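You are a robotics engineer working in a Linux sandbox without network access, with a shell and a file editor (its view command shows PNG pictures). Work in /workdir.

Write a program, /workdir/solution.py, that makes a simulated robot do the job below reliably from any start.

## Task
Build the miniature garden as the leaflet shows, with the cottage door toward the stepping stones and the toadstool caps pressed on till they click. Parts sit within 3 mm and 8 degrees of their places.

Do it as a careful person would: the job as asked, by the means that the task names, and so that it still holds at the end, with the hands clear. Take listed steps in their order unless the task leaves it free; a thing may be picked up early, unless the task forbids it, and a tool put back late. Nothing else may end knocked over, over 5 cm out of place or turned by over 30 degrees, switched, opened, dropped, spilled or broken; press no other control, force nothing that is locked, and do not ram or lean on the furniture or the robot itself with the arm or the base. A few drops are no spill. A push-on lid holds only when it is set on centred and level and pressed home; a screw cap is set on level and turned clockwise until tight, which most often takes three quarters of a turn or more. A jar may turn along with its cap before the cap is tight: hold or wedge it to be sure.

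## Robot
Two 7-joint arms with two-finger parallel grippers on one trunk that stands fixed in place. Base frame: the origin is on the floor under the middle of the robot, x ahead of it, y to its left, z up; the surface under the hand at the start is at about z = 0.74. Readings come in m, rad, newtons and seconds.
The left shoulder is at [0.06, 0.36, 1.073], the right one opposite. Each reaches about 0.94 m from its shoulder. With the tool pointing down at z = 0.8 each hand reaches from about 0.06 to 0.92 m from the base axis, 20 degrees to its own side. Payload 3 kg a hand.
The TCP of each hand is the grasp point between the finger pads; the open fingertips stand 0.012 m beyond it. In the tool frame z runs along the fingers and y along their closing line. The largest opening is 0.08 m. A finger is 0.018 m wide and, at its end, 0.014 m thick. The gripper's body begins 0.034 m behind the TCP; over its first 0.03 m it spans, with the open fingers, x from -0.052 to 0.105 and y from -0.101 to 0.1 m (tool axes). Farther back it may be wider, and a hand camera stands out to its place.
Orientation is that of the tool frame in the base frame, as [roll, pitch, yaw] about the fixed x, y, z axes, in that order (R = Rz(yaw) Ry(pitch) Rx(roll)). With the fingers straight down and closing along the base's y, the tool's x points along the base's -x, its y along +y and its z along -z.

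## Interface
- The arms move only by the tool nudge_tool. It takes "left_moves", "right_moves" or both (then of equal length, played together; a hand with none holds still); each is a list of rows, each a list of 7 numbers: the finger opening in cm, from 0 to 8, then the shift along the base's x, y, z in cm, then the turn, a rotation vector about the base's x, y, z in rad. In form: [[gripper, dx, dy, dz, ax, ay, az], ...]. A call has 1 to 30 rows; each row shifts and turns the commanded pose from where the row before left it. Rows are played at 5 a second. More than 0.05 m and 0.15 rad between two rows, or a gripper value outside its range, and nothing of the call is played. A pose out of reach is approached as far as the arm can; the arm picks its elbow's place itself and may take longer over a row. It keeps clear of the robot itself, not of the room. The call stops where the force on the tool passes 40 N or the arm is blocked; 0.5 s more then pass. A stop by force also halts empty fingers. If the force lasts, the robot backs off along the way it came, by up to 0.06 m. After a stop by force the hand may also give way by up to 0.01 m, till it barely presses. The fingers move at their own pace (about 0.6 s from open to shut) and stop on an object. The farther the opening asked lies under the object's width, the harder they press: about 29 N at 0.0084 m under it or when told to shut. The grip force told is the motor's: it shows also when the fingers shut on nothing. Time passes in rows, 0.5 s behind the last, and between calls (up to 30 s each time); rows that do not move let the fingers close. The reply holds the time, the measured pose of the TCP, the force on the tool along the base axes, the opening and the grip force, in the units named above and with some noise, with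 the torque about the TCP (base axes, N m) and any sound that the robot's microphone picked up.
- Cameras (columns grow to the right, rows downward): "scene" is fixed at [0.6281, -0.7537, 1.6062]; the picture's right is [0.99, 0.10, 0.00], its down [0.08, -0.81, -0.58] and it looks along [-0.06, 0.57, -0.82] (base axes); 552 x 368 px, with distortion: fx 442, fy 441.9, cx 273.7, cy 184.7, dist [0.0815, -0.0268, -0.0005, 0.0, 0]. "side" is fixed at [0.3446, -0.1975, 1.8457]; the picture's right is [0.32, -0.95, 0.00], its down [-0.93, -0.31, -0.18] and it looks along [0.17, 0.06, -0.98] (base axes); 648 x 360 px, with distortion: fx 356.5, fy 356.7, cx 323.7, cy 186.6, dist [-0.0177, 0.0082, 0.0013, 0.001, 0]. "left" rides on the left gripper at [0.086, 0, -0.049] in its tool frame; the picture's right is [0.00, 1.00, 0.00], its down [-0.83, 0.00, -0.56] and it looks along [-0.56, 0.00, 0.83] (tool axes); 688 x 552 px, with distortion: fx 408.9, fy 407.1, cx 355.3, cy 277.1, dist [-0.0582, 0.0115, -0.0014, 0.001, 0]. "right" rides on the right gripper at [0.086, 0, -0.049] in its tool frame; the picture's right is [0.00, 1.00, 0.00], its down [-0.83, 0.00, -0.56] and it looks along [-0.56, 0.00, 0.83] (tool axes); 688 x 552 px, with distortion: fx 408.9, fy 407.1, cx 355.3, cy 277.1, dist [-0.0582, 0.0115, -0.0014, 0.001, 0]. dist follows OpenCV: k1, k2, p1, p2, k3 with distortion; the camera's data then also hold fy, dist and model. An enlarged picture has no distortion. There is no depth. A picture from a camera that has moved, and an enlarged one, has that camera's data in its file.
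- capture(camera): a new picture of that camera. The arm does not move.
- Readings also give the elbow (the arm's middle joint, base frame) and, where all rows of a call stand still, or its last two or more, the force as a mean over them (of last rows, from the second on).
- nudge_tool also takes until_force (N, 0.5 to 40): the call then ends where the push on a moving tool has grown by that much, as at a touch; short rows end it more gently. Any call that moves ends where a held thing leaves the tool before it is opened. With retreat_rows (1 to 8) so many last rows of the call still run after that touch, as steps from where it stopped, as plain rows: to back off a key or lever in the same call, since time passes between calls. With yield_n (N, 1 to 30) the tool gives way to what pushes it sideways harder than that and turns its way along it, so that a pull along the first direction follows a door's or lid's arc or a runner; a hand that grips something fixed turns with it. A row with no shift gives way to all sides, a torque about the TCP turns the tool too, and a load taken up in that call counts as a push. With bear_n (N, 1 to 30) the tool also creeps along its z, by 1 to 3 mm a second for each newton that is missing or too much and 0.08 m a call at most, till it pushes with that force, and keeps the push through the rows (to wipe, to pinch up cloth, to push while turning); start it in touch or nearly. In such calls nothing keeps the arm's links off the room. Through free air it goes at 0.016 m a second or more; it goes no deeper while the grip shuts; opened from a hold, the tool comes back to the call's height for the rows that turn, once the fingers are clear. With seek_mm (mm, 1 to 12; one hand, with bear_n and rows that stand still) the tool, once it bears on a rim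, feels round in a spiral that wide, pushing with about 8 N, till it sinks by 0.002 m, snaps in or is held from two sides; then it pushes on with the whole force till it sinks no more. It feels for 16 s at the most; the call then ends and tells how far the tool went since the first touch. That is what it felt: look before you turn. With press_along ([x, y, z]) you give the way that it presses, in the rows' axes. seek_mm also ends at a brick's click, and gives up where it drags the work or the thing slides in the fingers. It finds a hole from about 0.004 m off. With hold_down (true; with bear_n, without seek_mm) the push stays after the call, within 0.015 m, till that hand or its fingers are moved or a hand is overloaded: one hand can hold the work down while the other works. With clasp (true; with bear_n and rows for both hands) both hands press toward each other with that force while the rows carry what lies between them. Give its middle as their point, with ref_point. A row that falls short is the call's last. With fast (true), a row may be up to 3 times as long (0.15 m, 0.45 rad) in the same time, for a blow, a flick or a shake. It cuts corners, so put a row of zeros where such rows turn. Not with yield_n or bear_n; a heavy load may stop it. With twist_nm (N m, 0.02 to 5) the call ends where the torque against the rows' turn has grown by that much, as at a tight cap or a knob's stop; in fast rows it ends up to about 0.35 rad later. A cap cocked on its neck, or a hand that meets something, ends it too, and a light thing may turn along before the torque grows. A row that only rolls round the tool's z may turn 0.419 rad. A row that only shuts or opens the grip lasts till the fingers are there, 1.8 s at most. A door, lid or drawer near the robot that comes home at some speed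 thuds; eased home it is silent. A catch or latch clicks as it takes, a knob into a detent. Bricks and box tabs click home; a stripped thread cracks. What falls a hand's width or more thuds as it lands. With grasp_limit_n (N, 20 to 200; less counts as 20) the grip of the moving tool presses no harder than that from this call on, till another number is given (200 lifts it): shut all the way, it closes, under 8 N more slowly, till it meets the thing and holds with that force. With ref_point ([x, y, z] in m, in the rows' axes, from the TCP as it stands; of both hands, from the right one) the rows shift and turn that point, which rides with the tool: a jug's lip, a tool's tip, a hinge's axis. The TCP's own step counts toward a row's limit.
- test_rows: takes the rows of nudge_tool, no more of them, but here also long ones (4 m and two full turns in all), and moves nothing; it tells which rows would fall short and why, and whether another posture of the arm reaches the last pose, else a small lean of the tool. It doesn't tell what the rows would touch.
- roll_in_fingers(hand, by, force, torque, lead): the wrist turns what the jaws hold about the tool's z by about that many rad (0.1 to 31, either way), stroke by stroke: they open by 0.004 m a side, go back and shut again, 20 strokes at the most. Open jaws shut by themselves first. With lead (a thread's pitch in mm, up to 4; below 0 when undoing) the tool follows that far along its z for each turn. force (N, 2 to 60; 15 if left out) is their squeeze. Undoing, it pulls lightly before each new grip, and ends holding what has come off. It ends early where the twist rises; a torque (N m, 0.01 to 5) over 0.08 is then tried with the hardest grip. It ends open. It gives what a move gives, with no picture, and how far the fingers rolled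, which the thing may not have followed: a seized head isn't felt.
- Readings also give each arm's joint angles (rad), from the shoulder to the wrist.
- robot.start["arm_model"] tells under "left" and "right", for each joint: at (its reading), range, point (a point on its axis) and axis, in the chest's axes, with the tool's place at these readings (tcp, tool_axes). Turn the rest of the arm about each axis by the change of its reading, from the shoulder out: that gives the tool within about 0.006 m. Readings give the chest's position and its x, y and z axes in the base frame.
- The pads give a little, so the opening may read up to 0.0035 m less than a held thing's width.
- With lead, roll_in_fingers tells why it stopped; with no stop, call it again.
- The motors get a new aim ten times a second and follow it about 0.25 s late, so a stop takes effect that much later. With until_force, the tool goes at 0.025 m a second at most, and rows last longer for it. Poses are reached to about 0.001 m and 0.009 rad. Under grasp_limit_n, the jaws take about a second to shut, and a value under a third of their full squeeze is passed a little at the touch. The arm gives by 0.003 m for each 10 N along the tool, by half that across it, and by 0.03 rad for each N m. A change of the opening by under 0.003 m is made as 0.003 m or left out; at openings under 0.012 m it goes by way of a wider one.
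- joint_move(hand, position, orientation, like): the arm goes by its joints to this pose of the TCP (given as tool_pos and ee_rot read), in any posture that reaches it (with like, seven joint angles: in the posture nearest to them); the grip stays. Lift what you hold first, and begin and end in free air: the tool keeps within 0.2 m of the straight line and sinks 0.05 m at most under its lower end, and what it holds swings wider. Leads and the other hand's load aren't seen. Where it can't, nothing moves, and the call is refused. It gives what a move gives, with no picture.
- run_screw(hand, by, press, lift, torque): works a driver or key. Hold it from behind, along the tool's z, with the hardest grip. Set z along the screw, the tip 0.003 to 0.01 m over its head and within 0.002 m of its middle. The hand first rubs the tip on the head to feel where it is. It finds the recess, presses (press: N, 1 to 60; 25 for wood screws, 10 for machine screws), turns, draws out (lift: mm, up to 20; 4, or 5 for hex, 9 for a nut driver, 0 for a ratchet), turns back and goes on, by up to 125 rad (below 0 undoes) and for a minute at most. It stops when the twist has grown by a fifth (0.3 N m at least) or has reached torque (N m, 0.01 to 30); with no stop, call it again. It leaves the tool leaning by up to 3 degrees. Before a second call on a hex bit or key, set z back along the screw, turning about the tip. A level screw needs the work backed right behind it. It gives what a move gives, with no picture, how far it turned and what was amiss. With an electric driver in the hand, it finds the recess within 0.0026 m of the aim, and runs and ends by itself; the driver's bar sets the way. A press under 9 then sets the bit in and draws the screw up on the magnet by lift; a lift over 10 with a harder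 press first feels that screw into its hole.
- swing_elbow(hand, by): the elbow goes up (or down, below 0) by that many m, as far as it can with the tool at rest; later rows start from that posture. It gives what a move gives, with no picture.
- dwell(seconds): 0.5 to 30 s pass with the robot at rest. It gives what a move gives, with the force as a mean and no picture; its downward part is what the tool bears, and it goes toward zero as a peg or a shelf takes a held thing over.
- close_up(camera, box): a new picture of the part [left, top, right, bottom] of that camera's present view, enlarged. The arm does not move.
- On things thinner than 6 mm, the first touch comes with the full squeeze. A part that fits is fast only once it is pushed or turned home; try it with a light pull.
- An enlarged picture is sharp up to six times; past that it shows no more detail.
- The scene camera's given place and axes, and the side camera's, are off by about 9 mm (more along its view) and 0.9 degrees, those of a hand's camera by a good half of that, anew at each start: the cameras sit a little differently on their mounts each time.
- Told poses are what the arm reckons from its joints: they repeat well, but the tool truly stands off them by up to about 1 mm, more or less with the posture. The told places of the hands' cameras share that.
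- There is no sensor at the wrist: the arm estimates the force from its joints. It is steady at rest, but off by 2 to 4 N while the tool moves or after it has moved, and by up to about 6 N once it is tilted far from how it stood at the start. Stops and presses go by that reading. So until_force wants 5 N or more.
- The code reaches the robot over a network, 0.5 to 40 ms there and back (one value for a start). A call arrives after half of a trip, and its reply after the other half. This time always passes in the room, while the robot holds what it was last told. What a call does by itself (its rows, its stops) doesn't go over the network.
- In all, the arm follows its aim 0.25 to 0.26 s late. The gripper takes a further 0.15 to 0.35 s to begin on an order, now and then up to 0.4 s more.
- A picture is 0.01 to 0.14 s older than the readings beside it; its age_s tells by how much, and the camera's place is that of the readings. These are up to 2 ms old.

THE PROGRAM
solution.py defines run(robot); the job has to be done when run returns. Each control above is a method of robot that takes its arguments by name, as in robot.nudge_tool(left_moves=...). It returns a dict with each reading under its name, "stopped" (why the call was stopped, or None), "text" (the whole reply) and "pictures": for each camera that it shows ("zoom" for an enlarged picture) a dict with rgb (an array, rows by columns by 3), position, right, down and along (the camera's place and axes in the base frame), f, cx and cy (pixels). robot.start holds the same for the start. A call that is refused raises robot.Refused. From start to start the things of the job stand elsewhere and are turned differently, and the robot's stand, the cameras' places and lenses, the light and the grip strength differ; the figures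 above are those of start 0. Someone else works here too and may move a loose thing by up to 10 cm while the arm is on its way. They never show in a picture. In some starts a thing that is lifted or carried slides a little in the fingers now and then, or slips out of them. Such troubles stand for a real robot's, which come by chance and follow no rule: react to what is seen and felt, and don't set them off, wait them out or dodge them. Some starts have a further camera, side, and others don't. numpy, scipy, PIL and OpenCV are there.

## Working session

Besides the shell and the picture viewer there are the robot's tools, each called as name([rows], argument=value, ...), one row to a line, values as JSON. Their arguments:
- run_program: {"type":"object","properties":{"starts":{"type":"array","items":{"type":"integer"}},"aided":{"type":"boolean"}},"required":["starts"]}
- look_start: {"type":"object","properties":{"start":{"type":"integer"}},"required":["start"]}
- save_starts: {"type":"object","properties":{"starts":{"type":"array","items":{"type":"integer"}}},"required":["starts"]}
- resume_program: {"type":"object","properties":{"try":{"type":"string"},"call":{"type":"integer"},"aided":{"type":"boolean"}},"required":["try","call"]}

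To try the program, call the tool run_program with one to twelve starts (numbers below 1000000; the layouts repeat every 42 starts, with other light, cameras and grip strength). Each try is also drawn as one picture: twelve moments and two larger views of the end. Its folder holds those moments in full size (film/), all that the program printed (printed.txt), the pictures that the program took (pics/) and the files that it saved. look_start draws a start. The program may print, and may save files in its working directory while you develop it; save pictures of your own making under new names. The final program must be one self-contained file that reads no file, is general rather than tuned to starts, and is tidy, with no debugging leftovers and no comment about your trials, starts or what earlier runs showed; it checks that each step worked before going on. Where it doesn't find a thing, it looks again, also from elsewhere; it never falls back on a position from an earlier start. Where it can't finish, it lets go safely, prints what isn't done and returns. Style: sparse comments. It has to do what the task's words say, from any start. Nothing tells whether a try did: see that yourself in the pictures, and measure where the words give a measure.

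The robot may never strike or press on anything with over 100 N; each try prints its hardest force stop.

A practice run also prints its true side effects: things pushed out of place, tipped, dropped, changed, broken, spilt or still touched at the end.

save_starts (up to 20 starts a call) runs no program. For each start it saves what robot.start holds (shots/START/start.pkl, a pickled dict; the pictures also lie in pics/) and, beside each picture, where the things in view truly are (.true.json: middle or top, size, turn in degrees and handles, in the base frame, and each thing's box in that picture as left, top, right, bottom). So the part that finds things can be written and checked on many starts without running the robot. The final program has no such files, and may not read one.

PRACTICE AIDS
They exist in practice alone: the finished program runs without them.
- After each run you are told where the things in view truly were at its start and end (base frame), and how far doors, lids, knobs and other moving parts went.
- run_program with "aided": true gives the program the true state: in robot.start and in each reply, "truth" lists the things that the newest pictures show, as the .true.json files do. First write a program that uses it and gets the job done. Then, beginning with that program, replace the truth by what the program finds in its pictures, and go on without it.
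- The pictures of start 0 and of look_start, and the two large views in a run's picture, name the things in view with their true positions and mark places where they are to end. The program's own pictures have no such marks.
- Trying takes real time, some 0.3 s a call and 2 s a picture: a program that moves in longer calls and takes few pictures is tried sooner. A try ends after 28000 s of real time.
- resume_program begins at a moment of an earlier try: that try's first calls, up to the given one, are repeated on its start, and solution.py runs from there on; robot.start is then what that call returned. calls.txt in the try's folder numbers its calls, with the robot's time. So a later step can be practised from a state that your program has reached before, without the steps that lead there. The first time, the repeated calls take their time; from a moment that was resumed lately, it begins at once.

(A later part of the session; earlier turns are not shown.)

```bash
cd /workdir && cat src/c_view.py src/d_arm.py
```

```text
# ---------------------------------------------------------------- pictures

class View:
    """A picture without distortion, with the pose of its camera."""

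    def __init__(self, picture, mount=np.eye(4)):
        self.rgb, self.f = np.ascontiguousarray(picture["rgb"]), float(picture["f"])
        self.centre = np.array([picture["cx"], picture["cy"]], float)
        self.size = np.array(self.rgb.shape[1::-1])
        self.valid = np.ones(self.rgb.shape[:2], bool)
        if picture.get("dist") is not None:
            lens = [np.array([[self.f, 0, self.centre[0]], [0, fy, self.centre[1]], [0, 0, 1]])
                    for fy in (picture.get("fy", self.f), self.f)]
            u, v = cv2.initUndistortRectifyMap(lens[0], np.array(picture["dist"], float), None, lens[1],
                                               tuple(map(int, self.size)), cv2.CV_32FC1)
            self.rgb = cv2.remap(self.rgb, u, v, cv2.INTER_CUBIC, borderMode=cv2.BORDER_REPLICATE)
            self.valid = (u > 0) & (v > 0) & (u < self.size[0] - 1) & (v < self.size[1] - 1)
        axes = np.array([picture["right"], picture["down"], picture["along"]], float).T
        self.told = pose(np.array(picture["position"]) * 1000, Rotation.from_matrix(axes).as_matrix())
        self.T = self.told @ mount
        self.blockers = []

    @property
    def eye(self):
        return self.T[:3, 3]

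    def project(self, points):
        p = carry(inv(self.T), points)
        return p[..., :2] / np.maximum(p[..., 2:], 1.0) * self.f + self.centre

    def rays(self, pixels):
        p = (np.asarray(pixels, float) - self.centre) / self.f
        return unit(np.concatenate([p, np.ones_like(p[..., :1])], -1) @ self.T[:3, :3].T)

    def on_level(self, pixels, z):
        d = self.rays(pixels)
        return self.eye + d * (z - self.eye[2]) / np.minimum(d[..., 2:], -1e-3)

    def inside(self, pixels, margin=2):
        return ((pixels > margin) & (pixels < self.size - 1 - margin)).all(-1)

    def sample(self, image, pixels):
        q = pixels.astype(np.float32)
        return cv2.remap(image, q[..., 0], q[..., 1], cv2.INTER_LINEAR, borderMode=cv2.BORDER_REPLICATE)

    def unhidden(self, points, others=()):
        rays, far = unit(points - self.eye), norm(points - self.eye, axis=1)
        seen = np.ones(len(points), bool)
        for shape, T in [*self.blockers, *others]:
            seen &= shape.cast(carry(inv(T), self.eye), rays @ T[:3, :3])[0] > far - 0.5
        return seen


def along_edges(a, b, spacing):
    """Evenly spread points on the segments a-b: their segments and fractions."""
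    length = norm(b - a, axis=1)
    total = np.cumsum(length)
    at = np.arange(spacing / 2, total[-1], spacing)
    k = np.searchsorted(total, at)
    return k, 1 - (total[k] - at) / length[k]


def outline(shape, eye, spacing):
    """Points and tangents of the edges of a shape that show from the eye."""
    front = shape.sides[..., :3] @ eye + shape.sides[..., 3] > 0
    sharp = (shape.sides[:, 0, :3] * shape.sides[:, 1, :3]).sum(1) < 0.75
    ends = shape.ends[(front[:, 0] != front[:, 1]) | (front.all(1) & sharp)]
    k, part = along_edges(shape.points[ends[:, 0]], shape.points[ends[:, 1]], spacing)
    a, b = shape.points[ends[k, 0]], shape.points[ends[k, 1]]
    points, tangents = a + (b - a) * part[:, None], unit(b - a)
    across = np.cross(unit(points - eye), tangents)
    far = norm(points - eye, axis=1)
    (d0, s0, n0), (d1, s1, n1) = [shape.cast(eye, unit(points + e * unit(across) - eye)) for e in (0.1, -0.1)]
    d0, d1 = np.minimum(d0 - far, 1e3), np.minimum(d1 - far, 1e3)
    differ = (shape.materials[s0] != shape.materials[s1]) | ((n0 * n1).sum(1) < 0.75) | (abs(d0 - d1) > 5)
    keep = differ & (abs(np.minimum(d0, d1)) < 5) & (norm(across, axis=1) > 0.3)
    return points[keep], tangents[keep], None


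def lawn_edges(filled=()):
    """The edges of the lawn, running with the grass on their left, as a function like outline."""
    def rectangle(x, y, a, b):
        return np.array([(-a, -b, 0), (-a, b, 0), (a, b, 0), (a, -b, 0)]) / 2 + (x, y, LAWN)

    loops = [rectangle(0, 0, 260, 170)[::-1]]
    loops += [ring(8.5, LAWN)[::-1] + (*hole, 0) for hole in HOLES if hole not in filled]
    loops += [rectangle(*slot) for slot in SLOTS if slot[:2] not in filled]
    a, b = np.vstack(loops), np.vstack([np.roll(loop, -1, 0) for loop in loops])
    k, part = along_edges(a, b, 2.0)
    points, tangents = a[k] + (b - a)[k] * part[:, None], unit(b - a)[k]
    return lambda eye: (points, tangents, np.array([-0.2, -1, 0]))


class Edges:
    """How strongly a picture changes across the edges of a model, at a range of offsets from them."""
    STEPS = 20

    def __init__(self, view, T, edges, reach, others=()):
        local, tangents, colour = edges(carry(inv(T), view.eye))
        points, tangents = carry(T, local), tangents @ T[:3, :3].T
        pixels = view.project(points)
        way = unit(view.project(points + 0.1 * tangents) - pixels)
        self.scale = view.f / np.median(carry(inv(view.T), points)[:, 2])
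        self.step = max(reach * self.scale / self.STEPS, 0.35)
        self.offsets = np.arange(-self.STEPS, self.STEPS + 1) * self.step
        keep = view.inside(pixels, 3) & view.unhidden(points, others)
        self.view, self.local, self.pixels, way = view, local[keep], pixels[keep], way[keep]
        self.normals = np.c_[-way[:, 1], way[:, 0]]
        self.strength, self.grain = np.zeros((len(way), len(self.offsets))), 1.0
        if not keep.any():
            return
        image = cv2.GaussianBlur(view.rgb.astype(np.float32), (0, 0), max(0.6, 0.7 * self.step))
        grid = self.pixels[:, None] + self.offsets[:, None] * self.normals[:, None]
        slide = max(1.0, 0.3 * self.scale) * way[:, None]
        profile = sum(view.sample(image, grid + s * slide) for s in (-1, 0, 1)) / 3
        change = np.gradient(profile, axis=1) * max(1.0, 1.0 / self.step)
        change *= 120 / (40 + profile.mean((1, 2), keepdims=True))
        self.strength = norm(change, axis=2) if colour is None else np.maximum(change @ colour, 0)
        self.grain = max(np.percentile(norm(change, axis=2), 30), 1.0)

    def trust(self, strength):
        return 1 - 1 / (1 + (strength / (3 * self.grain)) ** 2)

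    def matches(self, reach):
        """For each point the offset of the best edge within reach, and its weight."""
        s, reach = self.strength, max(reach * self.scale, 1.5)
        peak = np.zeros_like(s)
        peak[:, 1:-1] = s[:, 1:-1] * ((s[:, 1:-1] >= s[:, :-2]) & (s[:, 1:-1] > s[:, 2:]))
        k = (np.sqrt(peak) * np.exp(-(self.offsets / reach) ** 2) * (abs(self.offsets) <= reach)).argmax(1)
        rows, k = np.arange(len(s)), np.clip(k, 1, s.shape[1] - 2)
        a, b, c = s[rows, k - 1], s[rows, k], s[rows, k + 1]
        offset = self.offsets[k] + self.step * np.clip(0.5 * (a - c) / np.minimum(a - 2 * b + c, -1e-6), -0.5, 0.5)
        weight = self.trust(peak[rows, k]) * (abs(offset) <= reach)
        return offset, weight

    def jacobian(self, T, about):
        """Pixels across each edge per unit of twist of the model."""
        points = carry(T, self.local)
        p = carry(inv(self.view.T), points)
        g = np.c_[self.normals, -(self.normals * p[:, :2]).sum(1) / p[:, 2]] * self.view.f / p[:, 2:]
        g = g @ self.view.T[:3, :3].T
        return np.c_[g, np.cross(points - about, g)]


def robust_step(J, miss, weight, soft, stiffness, strain):
    """The least-squares step that pays little heed to outliers, held back by springs that are already strained."""
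    step = np.zeros(J.shape[1])
    for _ in range(5):
        w = weight / soft ** 2 / (1 + ((miss - J @ step) / soft) ** 2) / 8
        step = np.linalg.solve(J.T @ (J * w[:, None]) + np.diag(stiffness), J.T @ (w * miss) - stiffness * strain)
    return step


def fit(views, edges, T, about, radius, spread, axes=np.eye(3), others=()):
    """Refines a pose on the edges in the views; returns it with the share of the edges that were found.

    spread: how far off it may be, along and about the given axes through the point about.
    """
    basis = np.kron(np.eye(2), axes) * spread
    size = np.multiply(spread, [1, 1, 1, radius, radius, radius])

    def scan(u, span):
        now, grid = twisted(T, basis @ u, about), np.zeros((11 ** 3, 6))
        grid[:, np.argsort(-size)[:3]] = list(itertools.product(np.linspace(-span, span, 11), repeat=3))
        score, count = np.zeros(len(grid)), 1
        for view in views:
            found = Edges(view, now, edges, 1.4 * span * size.max(), others)
            some = np.arange(0, len(found.local), len(found.local) // 250 + 1)
            at = np.rint(grid @ (found.jacobian(now, about)[some] @ basis).T / found.step).astype(int) + Edges.STEPS
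            wide = maximum_filter1d(found.trust(found.strength[some]), 3)
            wide[:, [0, -1]] = 0
            score, count = score + wide[np.arange(len(some)), np.clip(at, 0, 2 * Edges.STEPS)].sum(1), count + len(some)
        return u + grid[np.argsort(0.005 * ((grid + u) ** 2).sum(1) - score / count)]

    def polish(u):
        for reach in (1.2, 0.8, 0.5):
            now = twisted(T, basis @ u, about)
            found = [Edges(view, now, edges, reach * 1.2, others) for view in views]
            miss, weight = np.hstack([f.matches(reach) for f in found])
            scale = np.concatenate([np.full(len(f.local), f.scale) for f in found])
            J = np.vstack([f.jacobian(now, about) for f in found]) @ basis
            step = robust_step(J, miss, weight, np.maximum(0.4, scale * reach / 4), np.ones(6), u)
            u = u + step
        near = abs(miss - J @ step) < np.maximum(0.9, 0.3 * scale)
        return (weight * near).sum() / (len(miss) + 5) - 0.004 * u @ u, (np.sqrt(weight) * near).sum() / (len(miss) + 5), u

    guesses, ranked = [np.zeros(6)], scan(np.zeros(6), 2.5)
    for _ in range(2):
        guesses.append(scan(ranked[0], 0.8)[0] if size.max() > 1.5 else ranked[0])
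        ranked = ranked[norm(ranked - ranked[0], axis=1) > 1.6]
    _, share, u = max(map(polish, guesses), key=lambda result: result[0])
    return twisted(T, basis @ u, about), share


def calibrate(views, seen, base, mount, firmness):
    """Finds how a hand's camera sits on its mount, together with the base's pose, from views of the empty base.

    seen: where the base appears to be in each view; firmness: how well the height of the table is known.
    """
    edges, moved = lawn_edges(), np.zeros(10)
    stiffness = 1 / np.array([50, 50, firmness, 1, 5, 5, 5, 0.012, 0.012, 0.012]) ** 2
    found = [Edges(view, T, edges, 2.4, [(SHRUBS, T)]) for view, T in zip(views, seen)]
    for reach, soft in ((2, 10), (2, 3), (2, 1.5), (2, 1), (1.2, 0.6), (0.8, 0.4), (0.8, 0.4)):
        if soft <= 1:
            found = [Edges(view, base, edges, 1.2 * reach, [(SHRUBS, base)]) for view in views]
        rows = []
        for view, f in zip(views, found):
            miss, weight = f.matches(reach)
            miss += ((f.pixels - view.project(carry(base, f.local))) * f.normals).sum(1)
            camera = -f.jacobian(base, view.eye) @ np.kron(np.eye(2), view.T[:3, :3])
            rows.append(np.c_[f.jacobian(base, base[:3, 3])[:, [0, 1, 2, 5]], camera, miss, weight])
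        rows = np.vstack(rows)
        step = robust_step(rows[:, :10], rows[:, 10], rows[:, 11], soft, stiffness, moved)
        moved += step
        base = twisted(base, np.r_[step[:3], 0, 0, step[3]], base[:3, 3])
        mount = mount @ pose(step[4:7], turn(step[7:]))
        for view in views:
            view.T = view.told @ mount
    return base, mount, np.average(abs(rows[:, 10] - rows[:, :10] @ step) < 0.8, weights=rows[:, 11] + 0.1)


# ---------------------------------------------------------------- arms

DOWN = np.diag([-1.0, 1.0, -1.0])
LENS = pose((86.3, 0, -48.5), np.array([[0, 1, 0], [-0.8273, 0, -0.5618], [-0.5618, 0, 0.8273]]).T)
LENS[:3, :3] = Rotation.from_matrix(LENS[:3, :3]).as_matrix()
PAD_AHEAD = 3.6
# Boxes in the tool frame (x, y, z ranges); a finger's y counts outward from its pad's face.
FINGER = np.array([[pm(9), (0, 14), (-5, 12)], [pm(10), (8, 21), (-14, -5)], [pm(10.5), (13, 26.5), (-34, -14)]])
BODY = np.array([[pm(21), pm(103), (-60, -34)], [pm(27), pm(105), (-128, -60)], [(-53, -20), pm(18), (-81, -43)],
                 [(78, 112), pm(14), (-81, -46)], [(20, 85), pm(7), (-98, -66)],
                 [pm(46), pm(33), (-260, -90)], [pm(33), pm(46), (-260, -90)], [pm(30), pm(92), (-158, -110)]])


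def hand_rot(yaw, pitch=0.0, roll=0.0):
    """Fingers down, turned by yaw; pitch swings them about their closing line, toward the camera's side if above 0."""
    return turn(UP * yaw) @ turn((roll, 0, 0)) @ turn((0, pitch, 0)) @ DOWN


def corners(boxes):
    return np.array([p for b in boxes for p in itertools.product(*b)], float)


def box_distance(points, boxes):
    best = np.full(points[0].shape, np.inf, np.float32)
    for b in np.asarray(boxes, np.float32):
        squared = sum(np.maximum(abs(p - (lo + hi) / 2) - (hi - lo) / 2, 0) ** 2 for p, (lo, hi) in zip(points, b))
        np.minimum(best, squared, out=best)
    return np.sqrt(best)


def fingers_shape(opening, swell=0.0):
    half, solids = opening / 2, []
    for s in (-1, 1):
        solids += [box(pm(9 + swell), (s * (half - swell), s * (half + 14.5 + swell)), (-5.5 - swell, 12.3 + swell), "black"),
                   prism([(s * (half + y), z) for y, z in ((7 - swell, -4), (15 + swell, -4), (19 - swell, -23),
                                                           (27 + swell, -23))], pm(10.5 + swell), 0, "white"),
                   box(pm(10.5 + swell), (s * (half + 13 - swell), s * (half + 27 + swell)), (-36, -22), "white")]
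    return Shape(solids)


class Chain:
    """The kinematics of one arm, for many poses at once."""

    def __init__(self, model, chest):
        self.rest, self.limits = np.array(model["at"]), np.array(model["range"])
        self.points = carry(chest, np.array(model["point"]) * 1000)
        self.axes = unit(np.array(model["axis"])) @ chest[:3, :3].T
        axes = Rotation.from_matrix(np.array(model["tool_axes"]).T).as_matrix()
        self.tool = chest @ pose(np.array(model["tcp"]) * 1000, axes)
        self.shoulder, self.sense = self.points[0], np.sign(self.axes[0, 2])

    def forward(self, q):
        R, t = np.tile(np.eye(3), (len(q), 1, 1)), np.zeros((len(q), 3))
        points, axes = [], []
        for point, axis, angle in zip(self.points, self.axes, (q - self.rest).T):
            points.append(R @ point + t)
            axes.append(R @ axis)
            R = R @ turn(np.outer(angle, axis))
            t = points[-1] - R @ point
        return R @ self.tool[:3, :3], R @ self.tool[:3, 3] + t, np.stack(points, 1), np.stack(axes, 1)

    def split(self, tools):
        """Bearing from the shoulder, lean of the tool, and its turn as the last joint would have to make it."""
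        wrist = tools[:, :3, 3] - 210 * tools[:, :3, 2] - self.shoulder
        bearing = np.arctan2(wrist[:, 1], wrist[:, 0])
        z = tools[:, :3, 2]
        lean = unit(np.cross(-UP, z)) * np.arccos(np.clip(-z[:, 2:], -1, 1))
        x = np.einsum("nji,nj->ni", turn(lean), tools[:, :3, 0])
        middle = bearing - self.sense * self.limits[6].mean()
        return bearing, lean, middle + wrap(np.arctan2(-x[:, 1], -x[:, 0]) - middle)

    def solve(self, tools):
        """Joint angles with the elbow up, and how far they stay from the arm's limits (below 0: out of reach)."""
        bearing, _, yaw = self.split(tools)
        q = np.tile([0, 0.4, 0, 1.8, 0, 0.9, 0], (len(tools), 1))
        q[:, 0], q[:, 6] = self.sense * bearing, self.sense * (bearing - yaw)
        ease = np.array([1, 1, 0.15, 1, 1, 1, 1])
        for _ in range(25):
            R, p, points, axes = self.forward(q)
            miss = np.c_[(tools[:, :3, 3] - p) / 300, Rotation.from_matrix(tools[:, :3, :3] @ R.transpose(0, 2, 1)).as_rotvec()]
            J = np.concatenate([np.cross(axes, p[:, None] - points) / 300, axes], 2) * ease[:, None]
            step = ease * (J @ np.linalg.solve(J.transpose(0, 2, 1) @ J + 1e-3 * np.eye(6), miss[..., None]))[..., 0]
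            q += step / np.maximum(1, abs(step).max(1, keepdims=True) / 0.4)
            q[:, 3] = np.maximum(q[:, 3], 0.5)
        slack = np.minimum(q - self.limits[:, 0], self.limits[:, 1] - q).min(1) - 0.08
        slack = np.minimum(slack, q[:, 3] - 0.58)
        return q, np.where(norm(miss, axis=1) < 0.004, slack, -1)

    def balls(self, q):
        """Centres of the balls, 55 mm in radius, that cover the wrist and the forearm."""
        _, _, points, axes = self.forward(q)
        wrist, elbow, side = points[:, 5], points[:, 3], axes[:, 5]
        along = [wrist + (elbow - wrist) * k for k in (0, 0.2, 0.4)]
        return np.stack([*(p + s * side for p in along for s in (-65, 0, 65)), elbow, (wrist + elbow) / 2], 1)

    def between(self, a, b, spacing, angle):
        """Poses from a (left out) to b, turning the way round that the last joint allows."""
        _, lean, yaw = self.split(np.array([a, b]))
        swing = abs(yaw[1] - yaw[0]) + norm(lean[1] - lean[0])
        n = int(max(norm(b[:3, 3] - a[:3, 3]) / spacing, swing / angle)) + 1
        return [pose(a[:3, 3] + k * (b[:3, 3] - a[:3, 3]),
                     turn(lean[0] + k * (lean[1] - lean[0])) @ hand_rot(yaw[0] + k * (yaw[1] - yaw[0])))
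                for k in np.arange(1, n + 1) / n]


class Mishap(Exception):
    """Something is not as planned; the step is begun again after a fresh look."""


class Arm:
    """One arm with its hand and camera. aim is the commanded pose, tool the measured one."""

    def __init__(self, robot, side):
        start = robot.start
        chest = pose(np.array(start["chest position"]) * 1000, np.array(start["chest axes"]).T)
        self.robot, self.side, self.sign = robot, side, 1 if side == "left" else -1
        self.chain = Chain(start["arm_model"][side], chest)
        self.rest = pose((600, 560 * self.sign, 1100), hand_rot(0))
        self.mount, self.bias, self.grip = np.eye(4), np.zeros(3), 80.0
        self.part, self.held, self.text = None, None, ""
        self.read(start)
        self.aim = self.tool

    def read(self, reply):
        rot = Rotation.from_euler("xyz", reply[self.side + "_ee_rot"]).as_matrix()
        self.tool = pose(np.array(reply[self.side + "_tool_pos"]) * 1000 + self.bias, rot)
        self.opening = reply[self.side + "_opening"] * 1000
        self.force = np.array(reply[self.side + "_ft_force"])
        self.joints = np.array(reply[self.side + "_joint angles"])
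        self.elbow = np.array(reply[self.side + "_elbow"]) * 1000
        self.text = reply["text"]

    def play(self, poses, grip=None, **options):
        """Moves through the poses, one row each; returns why it was stopped, or None."""
        self.grip = self.grip if grip is None else grip
        for first in range(0, len(poses), 30):
            way = [self.aim, *poses[first:first + 30]]
            rows = [[self.grip / 10, *(b[:3, 3] - a[:3, 3]) / 10, *turn_of(b @ inv(a))] for a, b in zip(way, way[1:])]
            reply = self.robot.nudge_tool(**{self.side + "_moves": np.array(rows).tolist()}, **options)
            self.read(reply)
            self.aim = way[-1]
            if reply["stopped"] or norm(self.aim[:3, 3] - self.tool[:3, 3]) > 12:
                self.aim = self.tool
                return reply["stopped"] or "fell short"
        return None

    def settle(self):
        """Takes part of what is left between aim and tool in free air as drift of the aim."""
        gap = np.r_[self.tool[:3, 3] - self.aim[:3, 3], turn_of(self.tool @ inv(self.aim))]
        self.aim = twisted(self.aim, gap * (0.3 if norm(gap[:3]) < 2 else 1), self.aim[:3, 3])

    def raise_elbow(self):
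        """Brings the arm back toward the posture for which its way is planned."""
        q, _ = self.chain.solve(self.tool[None])
        if norm(self.chain.forward(q)[2][0, 3] - self.elbow) > 70:
            before = self.joints
            self.read(self.robot.swing_elbow(hand=self.side, by=0.2))
            note("swing", before, self.joints, q[0], self.tool[:3, 3] - self.aim[:3, 3], self.text.splitlines()[-1])
            self.aim = self.tool

    def line(self, *goals, step=12, grip=None, **options):
        poses, last = [], self.aim
        for goal in goals:
            poses += [last] * bool(poses) + self.chain.between(last, goal, step, 0.06)
            last = goal
        return self.play(poses, grip, **options)

    def glide(self, *goals, **options):
        stopped = self.line(*goals, **options)
        if stopped:
            raise Mishap(f"the {self.side} arm was stopped: {stopped}")
        self.settle()

    def set_grip(self, grip):
        return self.play([self.aim] * 5, grip)

    def load(self):
        if self.part is None:
            return None
        points = carry(self.held, self.part.kind.cloud)
        return np.c_[points.min(0), points.max(0)]

    def view(self, picture):
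        view = View(picture, self.mount)
        view.tool = view.told @ inv(LENS)
        view.blockers = [(fingers_shape(max(self.opening, 0), 1.0), view.tool)]
        return view

    def look(self, points=None):
        """A picture from the hand's camera, enlarged round the points if there are any."""
        if points is None:
            view = self.view(self.robot.capture(camera=self.side)["pictures"][self.side])
        else:
            lens = View(self.robot.start["pictures"][self.side])
            lens.T = self.tool @ LENS @ self.mount
            pixels = np.clip(lens.project(points), 0, lens.size)
            half = lens.size / 2 * np.clip((np.ptp(pixels, axis=0) / lens.size).max() * 1.1, 0.17, 1)
            middle = np.clip((pixels.min(0) + pixels.max(0)) / 2, half, lens.size - half)
            frame = np.r_[middle - half, middle + half].astype(int).tolist()
            view = self.view(self.robot.close_up(camera=self.side, box=frame)["pictures"]["zoom"])
        drift = view.tool[:3, 3] - self.tool[:3, 3]
        if norm(drift) < 2:
            self.bias, self.tool, self.aim = self.bias + drift, shifted(self.tool, drift), shifted(self.aim, drift)
        return view
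```

```bash
cd /workdir && cat src/e_plan.py src/f_find.py src/g_job.py
```

```text
# ---------------------------------------------------------------- clearance and grasps

class Room:
    """What the hand must keep off: a cloud of points, the table, the garden's base and the wall behind the leaflet."""

    def __init__(self, table, base, leaflet, clouds):
        self.table, self.base, self.leaflet = table, base, leaflet
        self.cloud = np.vstack([*clouds, carry(base, BASE_CLOUD), carry(leaflet, LEAFLET_CLOUD)]).astype(np.float32)
        self.tree = cKDTree(self.cloud)

    def height(self, points):
        wall = LEAFLET_DEPTH - carry(inv(self.leaflet), points)[..., 0]
        slab = (abs(carry(inv(self.base), points) - SLAB.middle) - SLAB.high + SLAB.middle).max(-1)
        return np.minimum(np.minimum(points[..., 2] - self.table, slab), wall)

    def clearance(self, tools, opening, load=None):
        """For each tool pose the room round the hand, and the gap under the fingertips."""
        opening = np.broadcast_to(opening, len(tools))
        room, gap = np.full(len(tools), 60.0), np.zeros(len(tools))
        boxes = BODY if load is None else np.vstack([BODY, [load]])
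        tips = corners(FINGER[:1]) - corners([[pm(1), (0, 0), (0, 1)]])
        for i, (T, half) in enumerate(zip(tools, opening / 2)):
            out = tips + (0, half, 0)
            gap[i] = self.height(carry(T, np.vstack([out, out * (1, -1, 1)]))).min()
            room[i] = min(room[i], self.height(carry(T, corners(boxes))).min())
            near = self.tree.query_ball_point(carry(T, (15, 0, -100)), 185)
            if near:
                x, y, z = carry(inv(T), self.cloud[near]).T.astype(np.float32)
                room[i] = min(room[i], box_distance((x, y, z), boxes).min(),
                              box_distance((x, abs(y) - np.float32(half), z), FINGER).min())
        return room, gap

    def judge(self, chain, tools, opening, load=None):
        """Room round hand and arm, gap under the fingertips and slack of the joints, for each tool pose."""
        tools = np.array(tools)
        q, slack = chain.solve(tools)
        room, gap, ok = np.full(len(tools), -1.0), np.full(len(tools), -1.0), slack > 0
        if ok.any():
            room[ok], gap[ok] = self.clearance(tools[ok], np.broadcast_to(opening, len(tools))[ok], load)
            balls = chain.balls(q[ok])
            free = np.minimum(self.tree.query(balls, distance_upper_bound=120)[0], self.height(balls)).min(1) - 55
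            room[ok] = np.minimum(room[ok], free)
        return room, gap, slack

    def route(self, arm, goal, opening):
        """Poses that lead the arm to the goal through free air, or None."""
        start, chain, load = arm.aim, arm.chain, arm.load()
        ends, gaps, slacks = self.judge(chain, [start, goal], opening, load)
        ends, hub = np.minimum(ends, gaps), np.array([480, 200 * arm.sign, 0])

        def raised(T, z):
            return shifted(T, UP * max(0, z - T[2, 3]))

        for z, through_hub in [(0, False), (0.1, False), *itertools.product((870, 930, 1000, 1070), (False, True))]:
            z = max(start[2, 3], goal[2, 3]) if z == 0.1 else z
            stops = [start, raised(start, z), raised(goal, z), goal]
            if through_hub:
                stops[2:2] = [pose(hub + UP * z, T[:3, :3]) for T in (start, goal)]
            legs = [chain.between(a, b, 15, 0.065) for a, b in zip(stops, stops[1:]) if norm(a - b) > 1e-6] or [[goal]]
            poses = np.array(sum(legs, []))
            away = norm(poses[:, None, :3, 3] - [start[:3, 3], goal[:3, 3]], axis=2)
            room, gap, slack = self.judge(chain, poses, opening, load)
            need = np.minimum((ends - 1.5 + 0.15 * away).min(1), 18)
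            if ((np.minimum(room, gap) > need) & (slack > min(0, slacks[0] - 0.01)) | (away[:, 0] < 50) & (slacks[0] <= 0)).all():
                return [T for leg in legs for T in leg[::-2][::-1] + leg[-1:]][:-1]
        return None


class Grasp:
    """The tool's pose in a part's frame; grasps of one family differ only by a symmetry of the part."""

    def __init__(self, tool, width, cost, family, opening=None):
        self.tool, self.width, self.cost, self.family = tool, width, cost, family
        self.opening = min(max(width + 10, 16), 80) if opening is None else opening
        self.release = max(width + 6, 14)


def grasps_of(kind):
    found = []
    for directions, width, heights, shifts, penalty in kind.grips:
        for direction, pitch, shift in itertools.product(directions, range(-60, 31, 10), shifts):
            R = hand_rot(rad(direction - 90), rad(pitch))
            sunk = 8.4 * np.cos(rad(pitch)) + 8 * abs(np.sin(rad(pitch)))
            height = next((h for h in heights if h - sunk >= heights[0] - 8.5), heights[-1])
            pads = turn(UP * rad(direction - 90)) @ (shift, 0, height)
            tool = pose(pads - PAD_AHEAD * R[:, 2], R)
            if box_distance(carry(inv(tool), kind.cloud).T, BODY).min() > 4:
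                cost = penalty + (pitch / 25) ** 2 + abs(pitch) / 30 + abs(shift) / 20
                family = (width, pitch, shift, direction % round(deg(kind.period)) if kind.keyed else 0)
                found.append(Grasp(tool, width, cost, family))
    return found


GRASPS = {kind: grasps_of(kind) for kind in KINDS}


def standoff(tool, rise):
    """Where the hand stops to look, short of a pose that it will come down on."""
    return shifted(tool, UP * rise - 30 * tool[:3, 2])


def prices(room, chain, grasps, T, rise, openings):
    """What each grasp of a part at T costs, counting tight places; infinite where it cannot be made."""
    tools = np.array([T @ grasp.tool for grasp in grasps])
    cost = np.array([grasp.cost for grasp in grasps], float)
    for k, at in enumerate((tools, [shifted(t, UP * rise / 2) for t in tools], [standoff(t, rise) for t in tools])):
        ok = np.nonzero(np.isfinite(cost))[0]
        if len(ok):
            free, gap, slack = room.judge(chain, np.array(at)[ok], np.array(openings)[ok])
            tight = np.maximum(0, 10 - free) / (4 if k else 2) + np.maximum(0, 0.25 - slack) * 2
            cost[ok] += np.where((free > 2) & (gap > 1), tight, np.inf)
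    return cost


# ---------------------------------------------------------------- finding things

HUES = np.array([[1, 0, 0.4], [-1, -1, 0.4], [0, 1, 0.2]], np.float32)


class Survey:
    """A view from high above, with each pixel's colour taken relative to the table mat round it."""

    def __init__(self, view, table):
        self.view = view
        pixels = np.stack(np.meshgrid(*map(np.arange, view.size)), -1)
        colour = np.log(cv2.GaussianBlur(view.rgb.astype(np.float32), (0, 0), 0.6) + 8) @ HUES
        rays, hidden = view.rays(pixels[::4, ::4]), np.zeros(pixels[::4, ::4].shape[:2], np.uint8)
        for shape, T in view.blockers:
            hidden |= np.isfinite(shape.cast(carry(inv(T), view.eye), rays.reshape(-1, 3) @ T[:3, :3])[0]).reshape(hidden.shape)
        self.known = view.valid & (cv2.resize(cv2.dilate(hidden, np.ones((5, 5))), tuple(map(int, view.size))) == 0)
        x, y, _ = np.moveaxis(view.on_level(pixels, table), -1, 0)
        mat = self.known & (x > 280) & (x < 800) & (y > -650) & (y < 450)
        ground = np.median(colour[mat if mat.sum() > 5000 else self.known], axis=0)
        for width, sigma in (((0.09, 0.12, 1.2), 10), ((0.05, 0.07, 0.35), 6), ((0.04, 0.06, 0.2), 4)):
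            weight = (self.known & (norm((colour - ground) / width, axis=2) < 1)).astype(np.float32)
            sums = cv2.resize(np.dstack([colour * weight[..., None], weight]), None, None, 0.25, 0.25, cv2.INTER_AREA)
            sums = cv2.GaussianBlur(sums, (0, 0), sigma) + 0.01 * cv2.GaussianBlur(sums, (0, 0), 30) + 1e-5 * sums.mean((0, 1))
            ground = cv2.resize(sums[..., :3] / (sums[..., 3:] + 1e-12), tuple(map(int, view.size))).astype(np.float32)
        self.colour = colour - ground


# ---------------------------------------------------------------- the job

class Part:
    """A part and its pose; step is its place in the garden once it sits there."""

    def __init__(self, kind, T):
        self.kind, self.T, self.step = kind, T, None

    def cloud(self):
        return carry(self.T, self.kind.cloud)

    def around(self, margin):
        shape = self.kind.shape
        return carry(self.T, corners([np.c_[shape.low - margin, shape.high + margin]]))


class Job:
    def __init__(self, robot):
        self.robot, self.arms = robot, [Arm(robot, "right"), Arm(robot, "left")]
        self.table, self.base, self.leaflet = 740.0, None, None
        self.parts, self.clutter = [], np.zeros((0, 3))

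    def standing(self, *without):
        return [p for p in self.parts if p not in without and all(p is not arm.part for arm in self.arms)]

    def room(self, *without):
        return Room(self.table, self.base, self.leaflet, [self.clutter, *(p.cloud() for p in self.standing(*without))])

    def hiding(self, *without):
        shapes = [(p.kind.shape, p.T) for p in self.standing(*without)] + [(SHRUBS, self.base)]
        return shapes + [(arm.part.kind.shape, arm.tool @ arm.held) for arm in self.arms if arm.part not in (None, *without)]

    def built(self, step):
        return next((p for p in self.parts if p.step == step), None)

    def travel(self, arm, goal, grip=None):
        for other in self.arms:
            if other is not arm and goal is not arm.rest and norm(other.aim[:3, 3] - other.rest[:3, 3]) > 20:
                self.travel(other, other.rest)
        poses = self.room().route(arm, goal, arm.opening if grip is None else max(grip, arm.opening))
        if poses is None:
            raise Mishap(f"no free way for the {arm.side} arm")
        stopped = arm.play(poses, grip)
        if stopped:
            raise Mishap(f"the {arm.side} arm was stopped: {stopped}")
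        arm.settle()
        arm.raise_elbow()

    def vantage(self, arm, target, distance, yaw, pitch):
        """The tool pose nearest to the wished one from which the camera looks at the target, or None."""
        bearing = np.arctan2(*(target - arm.chain.shoulder)[1::-1])
        choices = sorted(itertools.product(range(-120, 121, 20), range(-45, 31, 15), (0, 40, 80)),
                         key=lambda c: abs(c[0] - yaw) + 1.5 * abs(c[1] - pitch) + c[2])
        tools = []
        for a, b, farther in choices:
            T = pose(rot=hand_rot(bearing + rad(a), rad(b)))
            tools.append(shifted(T, target - carry(T @ LENS, (0, -0.15 * distance, distance + farther))))
        for first in range(0, len(tools), 20):
            free, gap, slack = self.room().judge(arm.chain, tools[first:first + 20], 80)
            for k in np.nonzero((free > 20) & (gap > 20) & (slack > 0.05))[0]:
                return tools[first + k]
        return None

    def calibrate(self, arm, views):
        for x, distance, yaw, pitch in ((0, 300, -50, 0), (70, 190, 0, -15), (-70, 190, 0, 30), (70, 190, 100, 30),
                                        (-70, 190, 100, 0)):
            tool = self.vantage(arm, carry(self.base, (x, 0, LAWN)), distance, -arm.sign * yaw, pitch)
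            if tool is not None:
                self.travel(arm, tool, 80)
                views.append(arm.look())
        self.base, arm.mount, share = calibrate(views, self.base, arm.mount, self.table)
        note("calibrated", arm.side, self.base[:3, 3], deg(yaw_of(self.base)), arm.mount[:3, 3], turn_of(arm.mount) * 1000, share)
        self.table = self.base[2, 3]

    def refit(self, part, views, slack):
        spread = (slack, slack, 0.3, 1e-4, 1e-4, min(slack / part.kind.span, 0.1) if part.kind.period else 1e-4)
        T, share = fit(views, part.kind.edges, part.T, part.T[:3, 3], part.kind.span, spread, others=self.hiding(part))
        note("refit", part.kind.name, T[:3, 3], T[:3, 3] - part.T[:3, 3], deg(wrap(yaw_of(T) - yaw_of(part.T))), share, views=views, part=(part.kind, T))
        part.T = T
        return share

    def refit_base(self, views, slack):
        edges = lawn_edges([STEPS[p.step][1][:2] for p in self.parts if p.step is not None])
        T, share = fit(views, edges, self.base, self.base[:3, 3], 130, (slack, slack, 0.3, 1e-4, 1e-4, slack / 130),
                       others=self.hiding())
        note("base", T[:3, 3] - self.base[:3, 3], deg(wrap(yaw_of(T) - yaw_of(self.base))), share, views=views, edges=(edges, T))
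        for part in self.parts:
            if part.step is not None:
                part.T = T @ inv(self.base) @ part.T
        self.base = T
        return share

    def refit_held(self, arm, slack):
        part = arm.part
        part.T = arm.tool @ arm.held
        view = arm.look(part.around(4))
        spread = np.array([1.5, 0.5, 1.0, 0.01, 0.04, 0.015]) * slack
        T, share = fit([view], part.kind.edges, view.tool @ arm.held, carry(view.tool, (0, 0, PAD_AHEAD)),
                       part.kind.shape.radius, spread, view.tool[:3, :3])
        held = inv(view.tool) @ T
        note("held", held[:3, 3] - arm.held[:3, 3], deg(turn_of(held @ inv(arm.held))), "tilt", deg(tilt_of(T)), share, views=[view], part=(part.kind, T))
        arm.held, part.T = held, T
        return share

    def choose(self, parts, goal, rise):
        """The cheapest way to bring one of the parts to the goal in one go: (cost, part, arm, pick, place)."""
        kind, best = parts[0].kind, (np.inf,)
        grasps = GRASPS[kind]
        for arm in self.arms:
            place = prices(self.room(*parts[:1], *self.under(goal)), arm.chain, grasps, goal, rise, [g.release for g in grasps])
            ends = {}
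            for cost, grasp in sorted(zip(place, grasps), key=lambda c: -c[0]):
                ends[grasp.family] = cost, grasp
            usable = [g for g in grasps if np.isfinite(ends[g.family][0])]
            for part in parts if usable else ():
                pick = prices(self.room(part), arm.chain, usable, part.T, self.rise(part), [g.opening for g in usable])
                for cost, grasp in zip(pick, usable):
                    cost += ends[grasp.family][0] + 0.1 * abs(wrap(yaw_of(part.T @ grasp.tool @ pose(rot=DOWN))))
                    if cost < best[0]:
                        best = cost, part, arm, grasp, ends[grasp.family][1]
        return best

    def under(self, goal):
        return []

    def rise(self, part):
        return 35

    def pick(self, arm, part, grasp):
        self.travel(arm, standoff(part.T @ grasp.tool, self.rise(part)), max(grasp.opening, 40))
        if self.refit(part, [arm.look(part.around(10))], 2.5) < 0.65:
            arm.look()
            raise Mishap("not there")
        tool = part.T @ grasp.tool
        arm.glide(shifted(tool, UP * 28), grip=grasp.opening)
        arm.glide(tool, step=4, until_force=8)
        arm.set_grip(0)
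        note("grip", arm.opening, grasp.width, arm.force, arm.tool[:3, 3] - tool[:3, 3])
        if abs(arm.opening + 1 - grasp.width) > 3:
            raise Mishap("missed")
        arm.part, arm.held = part, inv(arm.tool) @ part.T
        arm.glide(shifted(arm.aim, UP * 25), standoff(arm.aim, self.rise(part)), step=6)
        self.refit_held(arm, 1)

    def place(self, arm, step, grasp):
        part, (kind, seat, on) = arm.part, STEPS[step]
        wished = self.base @ pose(seat) @ grasp.tool
        self.travel(arm, standoff(wished, kind.entry + 10))
        wide = arm.look()
        self.refit_base([wide], 1.0)
        goal = self.base @ pose(seat)
        if on is not None:
            support = self.built(on)
            self.refit(support, [arm.look(support.around(4))], 0.7)
            goal = support.T @ pose(np.subtract(seat, STEPS[on][1]))
        self.refit_held(arm, 1)
        yaw = yaw_of(wished @ arm.held) - yaw_of(goal)
        goal = goal @ pose(yaw=yaw - wrap(yaw, kind.period) if kind.keyed else yaw)
        tool = goal @ inv(arm.held)
        arm.glide(shifted(tool, UP * (kind.entry + 10)), shifted(tool, UP * (kind.entry + 2.5)), step=8)
        note("hover", (arm.tool @ arm.held)[:3, 3] - goal[:3, 3], arm.force)
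        stopped = arm.line(shifted(tool, -UP * 5), step=2, until_force=10)
        note("down", (arm.tool @ arm.held)[:3, 3] - goal[:3, 3], arm.force, (stopped or '')[:70], 'heard' in arm.text)
        if kind is CAP:
            stopped = arm.line(shifted(arm.aim, -UP * 15), step=1, until_force=25)
            note("press", (arm.tool @ arm.held)[:3, 3] - goal[:3, 3], arm.force, (stopped or '')[:70], 'heard' in arm.text)
        arm.line(shifted(arm.aim, UP * 1.5))
        note("eased", (arm.tool @ arm.held)[:3, 3] - goal[:3, 3], arm.force)
        arm.set_grip(grasp.release)
        arm.part, part.T, part.step = None, goal, step
        arm.glide(shifted(arm.aim, UP * 25), standoff(arm.aim, 35), step=6)
        self.refit(part, [arm.look(part.around(6))], 1.0)

    def build(self):
        self.survey()
        for step, (kind, seat, on) in enumerate(STEPS):
            parts = [p for p in self.parts if p.kind is kind and p.step is None]
            best = self.choose(parts, self.base @ pose(seat), kind.entry + 10)
            if len(best) == 1 or on is not None and not self.built(on):
                note("SKIP", kind.name)
                continue
            cost, part, arm, pick, place = best
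            note("STEP", step, kind.name, arm.side, cost, pick.family)
            try:
                self.pick(arm, part, pick)
                self.place(arm, step, place)
            except Mishap as mishap:
                note("MISHAP", mishap, arm.text.splitlines()[-2:])
                arm.look()
                self.robot.capture(camera="scene")
                arm.part = None
                arm.set_grip(60)
                arm.line(shifted(arm.aim, UP * 60))
        for arm in self.arms:
            self.travel(arm, arm.rest)

    def survey(self):
        self.base, self.leaflet, parts = true_world(self.robot)
        self.parts = [Part(kind, T) for kind, T in parts]
        for arm in self.arms:
            views = []
            for x, y, z in ((400, 120, 1120), (420, 480, 1120), (680, 480, 1080)):
                self.travel(arm, pose((x, y * arm.sign, z), hand_rot(0, rad(15))))
                views.append(arm.look())
            self.calibrate(arm, views[:1])


def run(robot):
    Job(robot).build()
```

```bash
cd /workdir && for f in dev/shim.py dev/build.py dev/rec.py dev/sv.py dev/t_cal.py dev/x_survey.py dev/util.py; do echo "#### $f"; cat $f; done; ls runs runs/010_start0 runs/010_start0/* | head -80; cat shots/0/pics/*scene.true.json | head -80
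```

```text
#### dev/shim.py


# ---------------------------------------------------------------- development only
import time as _time, pickle as _pickle
np.set_printoptions(precision=2, suppress=True, linewidth=200)
_LOG, _N = [], [0]


def note(*words, views=(), part=None, edges=None):
    print(_N[0], *[round(float(w), 2) if isinstance(w, (float, np.floating)) else w for w in words], flush=True)
    for v in views:
        fn, T = (part[0].edges, part[1]) if part else edges
        im = v.rgb.copy()
        pts = carry(T, fn(carry(inv(T), v.eye))[0])
        for q in v.project(pts[v.unhidden(pts)]):
            cv2.circle(im, (int(np.clip(q[0], -99, 999) * 8), int(np.clip(q[1], -99, 999) * 8)), 7, (255, 0, 255), -1, cv2.LINE_AA, 3)
        cv2.imwrite("dbg_%03d_%s.jpg" % (_N[0], str(words[0])), im[::-1, ::-1, ::-1])


class _Rec:
    def __init__(self, robot):
        self._r, self.start, self.Refused = robot, robot.start, robot.Refused

    def __getattr__(self, name):
        def call(**k):
            _N[0] += 1
            r = getattr(self._r, name)(**k)
            _LOG.append((name, k, {**r, "pictures": {c: {**p, "rgb": None} for c, p in r.get("pictures", {}).items()}}))
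            return r
        return call


def true_world(robot):
    w = min(_WORLDS, key=lambda w: norm(np.subtract(w["key"], robot.start["left_tool_pos"])))
    K = {k.name: k for k in KINDS}
    P = lambda p: pose((p[0], p[1], 740), yaw=rad(p[2]))
    return P(w["base"]), P(w["leaflet"]), [(K[n], P(p)) for n, p in w["parts"]]


_run = run


def run(robot):
    t = _time.time()
    try:
        _run(_Rec(robot))
    finally:
        print("real time", round(_time.time() - t), "cpu", round(_time.process_time()))
        _pickle.dump((robot.start, _LOG), open("log.pkl", "wb"))
#### dev/build.py
import sys,glob,re,ast
sys.path.insert(0,'/workdir/dev')
src=''.join(open(f).read() for f in sorted(glob.glob('/workdir/src/*.py')))
if 'final' in sys.argv:
    lines=src.split('\n'); drop=set()
    for n in ast.walk(ast.parse(src)):
        if isinstance(n,ast.Expr) and isinstance(n.value,ast.Call) and getattr(n.value.func,'id','')=='note': drop|=set(range(n.lineno-1,n.end_lineno))
    src='\n'.join(l for i,l in enumerate(lines) if i not in drop)
else:
    src+=open('/workdir/dev/shim.py').read()
    if 'true_world(self' in src:
        from util import truth,start
        import numpy as np
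        W=[]
        for s in range(20):
            th=truth(s); o=[t for t in th if t['name'] in('plant cup','spout')][0]
            off=np.array(o['centre'][:2])-([0.56,0.395] if o['name']=='spout' else [0.635,0.402])
            P=lambda t:(round(t['centre'][0]*1000),round(t['centre'][1]*1000),t['yaw'])
            W.append(dict(key=start(s)['left_tool_pos'],base=P([t for t in th if t['name']=='garden base'][0]),leaflet=(round(816+off[0]*1000),round(-80+off[1]*1000),0),parts=[(t['name'],P(t)) for t in th if t['name'] not in('garden base','plant cup','spout')]))
        src+='\n_WORLDS = '+repr(W)+'\n'
    for f in sys.argv[1:]: src+=open(f).read()
compile(src,'solution.py','exec')
open('/workdir/solution.py','w').write(src); print(len(src.split('\n')),'lines')
#### dev/rec.py
import pickle,glob,os,numpy as np,cv2
from PIL import Image
from util import montage,truth,start
class Lazy(dict):
    def __getitem__(s,k):
        if k=='rgb': return np.array(Image.open(dict.__getitem__(s,'path')).convert('RGB'))
        return dict.__getitem__(s,k)
def load_run(d):
    d=d if d.startswith('/') else '/workdir/runs/'+d
    st,L=pickle.load(open(d+'/log.pkl','rb'))
    files=[f for f in sorted(glob.glob(d+'/pics/*.png'),key=lambda f:int(os.path.basename(f).split('_')[0])) if not os.path.basename(f).startswith('000')]
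    k=0
    for n,a,r in L:
        for c in list(r['pictures']):
            assert files[k].endswith(c+'.png'),(files[k],c)
            r['pictures'][c]=Lazy(r['pictures'][c],path=files[k]); k+=1
    return st,L
def pic(L,n): return list(L[n-1][2]['pictures'].values())[0]
im=lambda p:np.array(Image.open(p if p.startswith('/') else '/workdir/runs/'+p).convert('RGB'))
def src(g,names='a b c d e f g'):
    for n in names.split():
        for f in sorted(glob.glob(f'/workdir/src/{n}_*.py')): exec(compile(open(f).read(),f,'exec'),g)
    g.setdefault('note',lambda *a,**k:None); np.set_printoptions(precision=2,suppress=True,linewidth=200)
#### dev/sv.py
from rec import *
src(globals(),'a b c d e f')
import time
def world(s):
    th=truth(s); K={k.name:k for k in KINDS}
    P=lambda t: pose((t['centre'][0]*1000,t['centre'][1]*1000,740),yaw=rad(t['yaw']))
    return P([t for t in th if t['name']=='garden base'][0]),[(K[t['name']],P(t)) for t in th if t['name'] in K]
def views_of(s,run='010'):
    st,L=load_run(f'{run}_start{s}'); out={'right':[],'left':[]}
    for n,a,r in L:
        if n=='capture': out[a['camera']].append(View(r['pictures'][a['camera']]))
    return out
def block(v,swell=1.5): v.tool=v.told@inv(LENS); v.blockers=[(fingers_shape(80,swell),v.tool)]
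#### dev/t_cal.py
from sv import *
M={}
for s in range(12):
    base,parts=world(s); V=views_of(s)
    for h,vs in V.items():
        vs=vs[2:]; t=time.time(); out=[]
        for v in vs: block(v,5)
        seen=[fit([v],lawn_edges(),base,base[:3,3],130,(6,6,4,.002,.002,.02))[0] for v in vs]
        for firm in (10,0.05):
            for v in vs: v.T=v.told
            b,m,q=calibrate(vs,seen,base,np.eye(4),firm)
            out.append('%s %.2f %s %s %.2f'%(b[:3,3]-base[:3,3],deg(wrap(yaw_of(b)-yaw_of(base))),m[:3,3],(turn_of(m)*1000).round(),q))
        print(s,h[0],*out,round(time.time()-t,1),sep=' | '); M[s,h]=m
pickle.dump(M,open('mounts.pkl','wb'))
#### dev/x_survey.py

def _build(self):
    self.base, self.leaflet, parts = true_world(self.robot)
    self.parts = [Part(kind, T) for kind, T in parts]
    for arm in self.arms:
        views = []
        for x, y, z in ((520, 450, 1120), (720, 430, 1080), (680, 100, 1100), (520, 130, 1120)):
            self.travel(arm, pose((x, y * arm.sign, z), hand_rot(0, rad(15))))
            views.append(arm.look())
        self.calibrate(arm, views[2:])
Job.build = _build
#### dev/util.py
import json,glob,pickle,numpy as np,cv2
from PIL import Image
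def truth(s):
    th={}
    for f in glob.glob(f'/workdir/shots/{s}/pics/*.true.json'):
        for t in json.load(open(f))['things']:
            th[(t['name'],tuple(t['centre']))]=t
    return list(th.values())
def start(s): return pickle.load(open(f'/workdir/shots/{s}/start.pkl','rb'))
def load(path):
    p=json.load(open(path.replace('.png','.json'))); p['rgb']=np.array(Image.open(path).convert('RGB')); return p
def project(p,X):
    X=np.asarray(X,float); d=X-np.array(p['position'])
    z=d@np.array(p['along']); x=d@np.array(p['right'])/z; y=d@np.array(p['down'])/z
    if 'dist' in p:
        k1,k2,p1,p2,k3=p['dist']; r2=x*x+y*y; g=1+k1*r2+k2*r2*r2+k3*r2**3
        x,y=x*g+2*p1*x*y+p2*(r2+2*x*x), y*g+p1*(r2+2*y*y)+2*p2*x*y
    return np.stack([p['f']*x+p['cx'],p.get('fy',p['f'])*y+p['cy']],-1)
def ortho(p,c,yaw,z,w,h,res):
    u=(np.arange(int(w/res))+.5)*res-w/2; v=h/2-(np.arange(int(h/res))+.5)*res
    U,V=np.meshgrid(u,v); cs,sn=np.cos(yaw),np.sin(yaw)
    X=np.stack([c[0]+cs*U-sn*V,c[1]+sn*U+cs*V,np.full_like(U,z)],-1)
    q=project(p,X).astype(np.float32)
    return cv2.remap(p['rgb'],q[...,0],q[...,1],cv2.INTER_LINEAR)
def montage(ims,n,path):
    h=max(i.shape[0] for i in ims); w=max(i.shape[1] for i in ims)
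    M=np.zeros((h*((len(ims)+n-1)//n),w*n,3),np.uint8)
    for k,i in enumerate(ims):
        if i.ndim==2: i=np.dstack([i]*3)
        M[k//n*h:k//n*h+i.shape[0],k%n*w:k%n*w+i.shape[1]]=i
    Image.fromarray(M).save(path)
runs/010_start0/calls.txt
runs/010_start0/film.png
runs/010_start0/log.pkl
runs/010_start0/printed.txt
runs/010_start0/solution.py

runs:
002_start0
003_start0
004_start0
005_start0
006_start0
007_start0
008_start0
009_start2
009_start3
009_start4
009_start5
010_start0
010_start1
010_start10
010_start11
010_start2
010_start3
010_start4
010_start5
010_start6
010_start7
010_start8
010_start9

runs/010_start0:
calls.txt
film
film.png
log.pkl
pics
printed.txt
solution.py

runs/010_start0/film:
00_0s.png
01_5s.png
02_10s.png
03_10s.png
04_17s.png
05_24s.png
06_31s.png
07_38s.png
08_45s.png
09_45s.png
10_51s.png
11_53s.png

runs/010_start0/pics:
000_left.json
000_left.png
000_right.json
000_right.png
000_scene.json
000_scene.png
000_side.json
000_side.png
004_right.json
004_right.png
006_right.json
006_right.png
009_right.json
009_right.png
011_right.json
011_right.png
013_right.json
013_right.png
016_right.json
016_right.png
018_right.json
018_right.png
021_right.json
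021_right.png
023_right.json
{"time_s": 0.0, "things": [{"name": "garden base", "centre": [0.564, -0.077, 0.752], "size": [0.26, 0.17, 0.024], "yaw": -172.0, "tilt": 0, "foot_top_z": [0.74, 0.764], "box": [227, 131, 338, 193]}, {"name": "cottage", "centre": [0.629, 0.252, 0.766], "size": [0.048, 0.04, 0.052], "yaw": -146.0, "tilt": 0, "foot_top_z": [0.74, 0.792], "box": [306, 55, 329, 83]}, {"name": "footbridge", "centre": [0.746, -0.201, 0.758], "size": [0.066, 0.027, 0.036], "yaw": 96.0, "tilt": 0, "foot_top_z": [0.74, 0.776], "box": [348, 197, 364, 226]}, {"name": "picket fence", "centre": [0.909, -0.34, 0.758], "size": [0.056, 0.012, 0.036], "yaw": 165.0, "tilt": 0, "foot_top_z": [0.74, 0.776], "box": [421, 267, 454, 287]}, {"name": "picket fence", "centre": [0.765, -0.311, 0.758], "size": [0.056, 0.012, 0.036], "yaw": -11.0, "tilt": 0, "foot_top_z": [0.74, 0.776], "box": [350, 246, 379, 265]}, {"name": "fir trunk", "centre": [0.574, 0.054, 0.774], "size": [0.016, 0.016, 0.068], "yaw": -117.0, "tilt": 0, "foot_top_z": [0.74, 0.808], "box": [287, 106, 294, 127]}, {"name": "toadstool stem", "centre": [0.396, -0.145, 0.757], "size": [0.017, 0.017, 0.035], "yaw": -74.0, "tilt": 0, "foot_top_z": [0.74, 0.775], "box": [204, 170, 212, 182]}, {"name": "toadstool stem", "centre": [0.58, -0.369, 0.757], "size": [0.017, 0.017, 0.035], "yaw": -89.0, "tilt": 0, "foot_top_z": [0.74, 0.775], "box": [270, 265, 278, 277]}, {"name": "lamp post", "centre": [0.674, 0.113, 0.773], "size": [0.016, 0.016, 0.066], "yaw": -114.0, "tilt": 0, "foot_top_z": [0.74, 0.806], "box": [326, 94, 336, 114]}, {"name": "cottage roof", "centre": [0.576, 0.155, 0.755], "size": [0.054, 0.05, 0.031], "yaw": 115.0, "tilt": 0, "foot_top_z": [0.74, 0.771], "box": [283, 83, 307, 105]}, {"name": "chimney", "centre":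 [0.383, -0.009, 0.759], "size": [0.014, 0.014, 0.038], "yaw": 2.0, "tilt": 0, "foot_top_z": [0.74, 0.778], "box": [210, 124, 217, 138]}, {"name": "lower fir tier", "centre": [0.819, 0.229, 0.752], "size": [0.052, 0.052, 0.024], "yaw": -128.0, "tilt": 0, "foot_top_z": [0.74, 0.764], "box": [374, 77, 394, 93]}, {"name": "fir top", "centre": [0.746, 0.041, 0.761], "size": [0.038, 0.038, 0.042], "yaw": 179.0, "tilt": 0, "foot_top_z": [0.74, 0.782], "box": [349, 123, 365, 140]}, {"name": "toadstool cap", "centre": [0.685, -0.36, 0.749], "size": [0.032, 0.032, 0.019], "yaw": -10.0, "tilt": 0, "foot_top_z": [0.74, 0.759], "box": [317, 266, 332, 283]}, {"name": "toadstool cap", "centre": [0.678, -0.465, 0.749], "size": [0.032, 0.032, 0.019], "yaw": 117.0, "tilt": 0, "foot_top_z": [0.74, 0.759], "box": [310, 316, 327, 334]}, {"name": "plant cup", "centre": [0.635, 0.402, 0.773], "size": [0.038, 0.038, 0.066], "yaw": -90.0, "tilt": 0, "foot_top_z": [0.74, 0.806], "box": [316, 23, 329, 46]}]}
```

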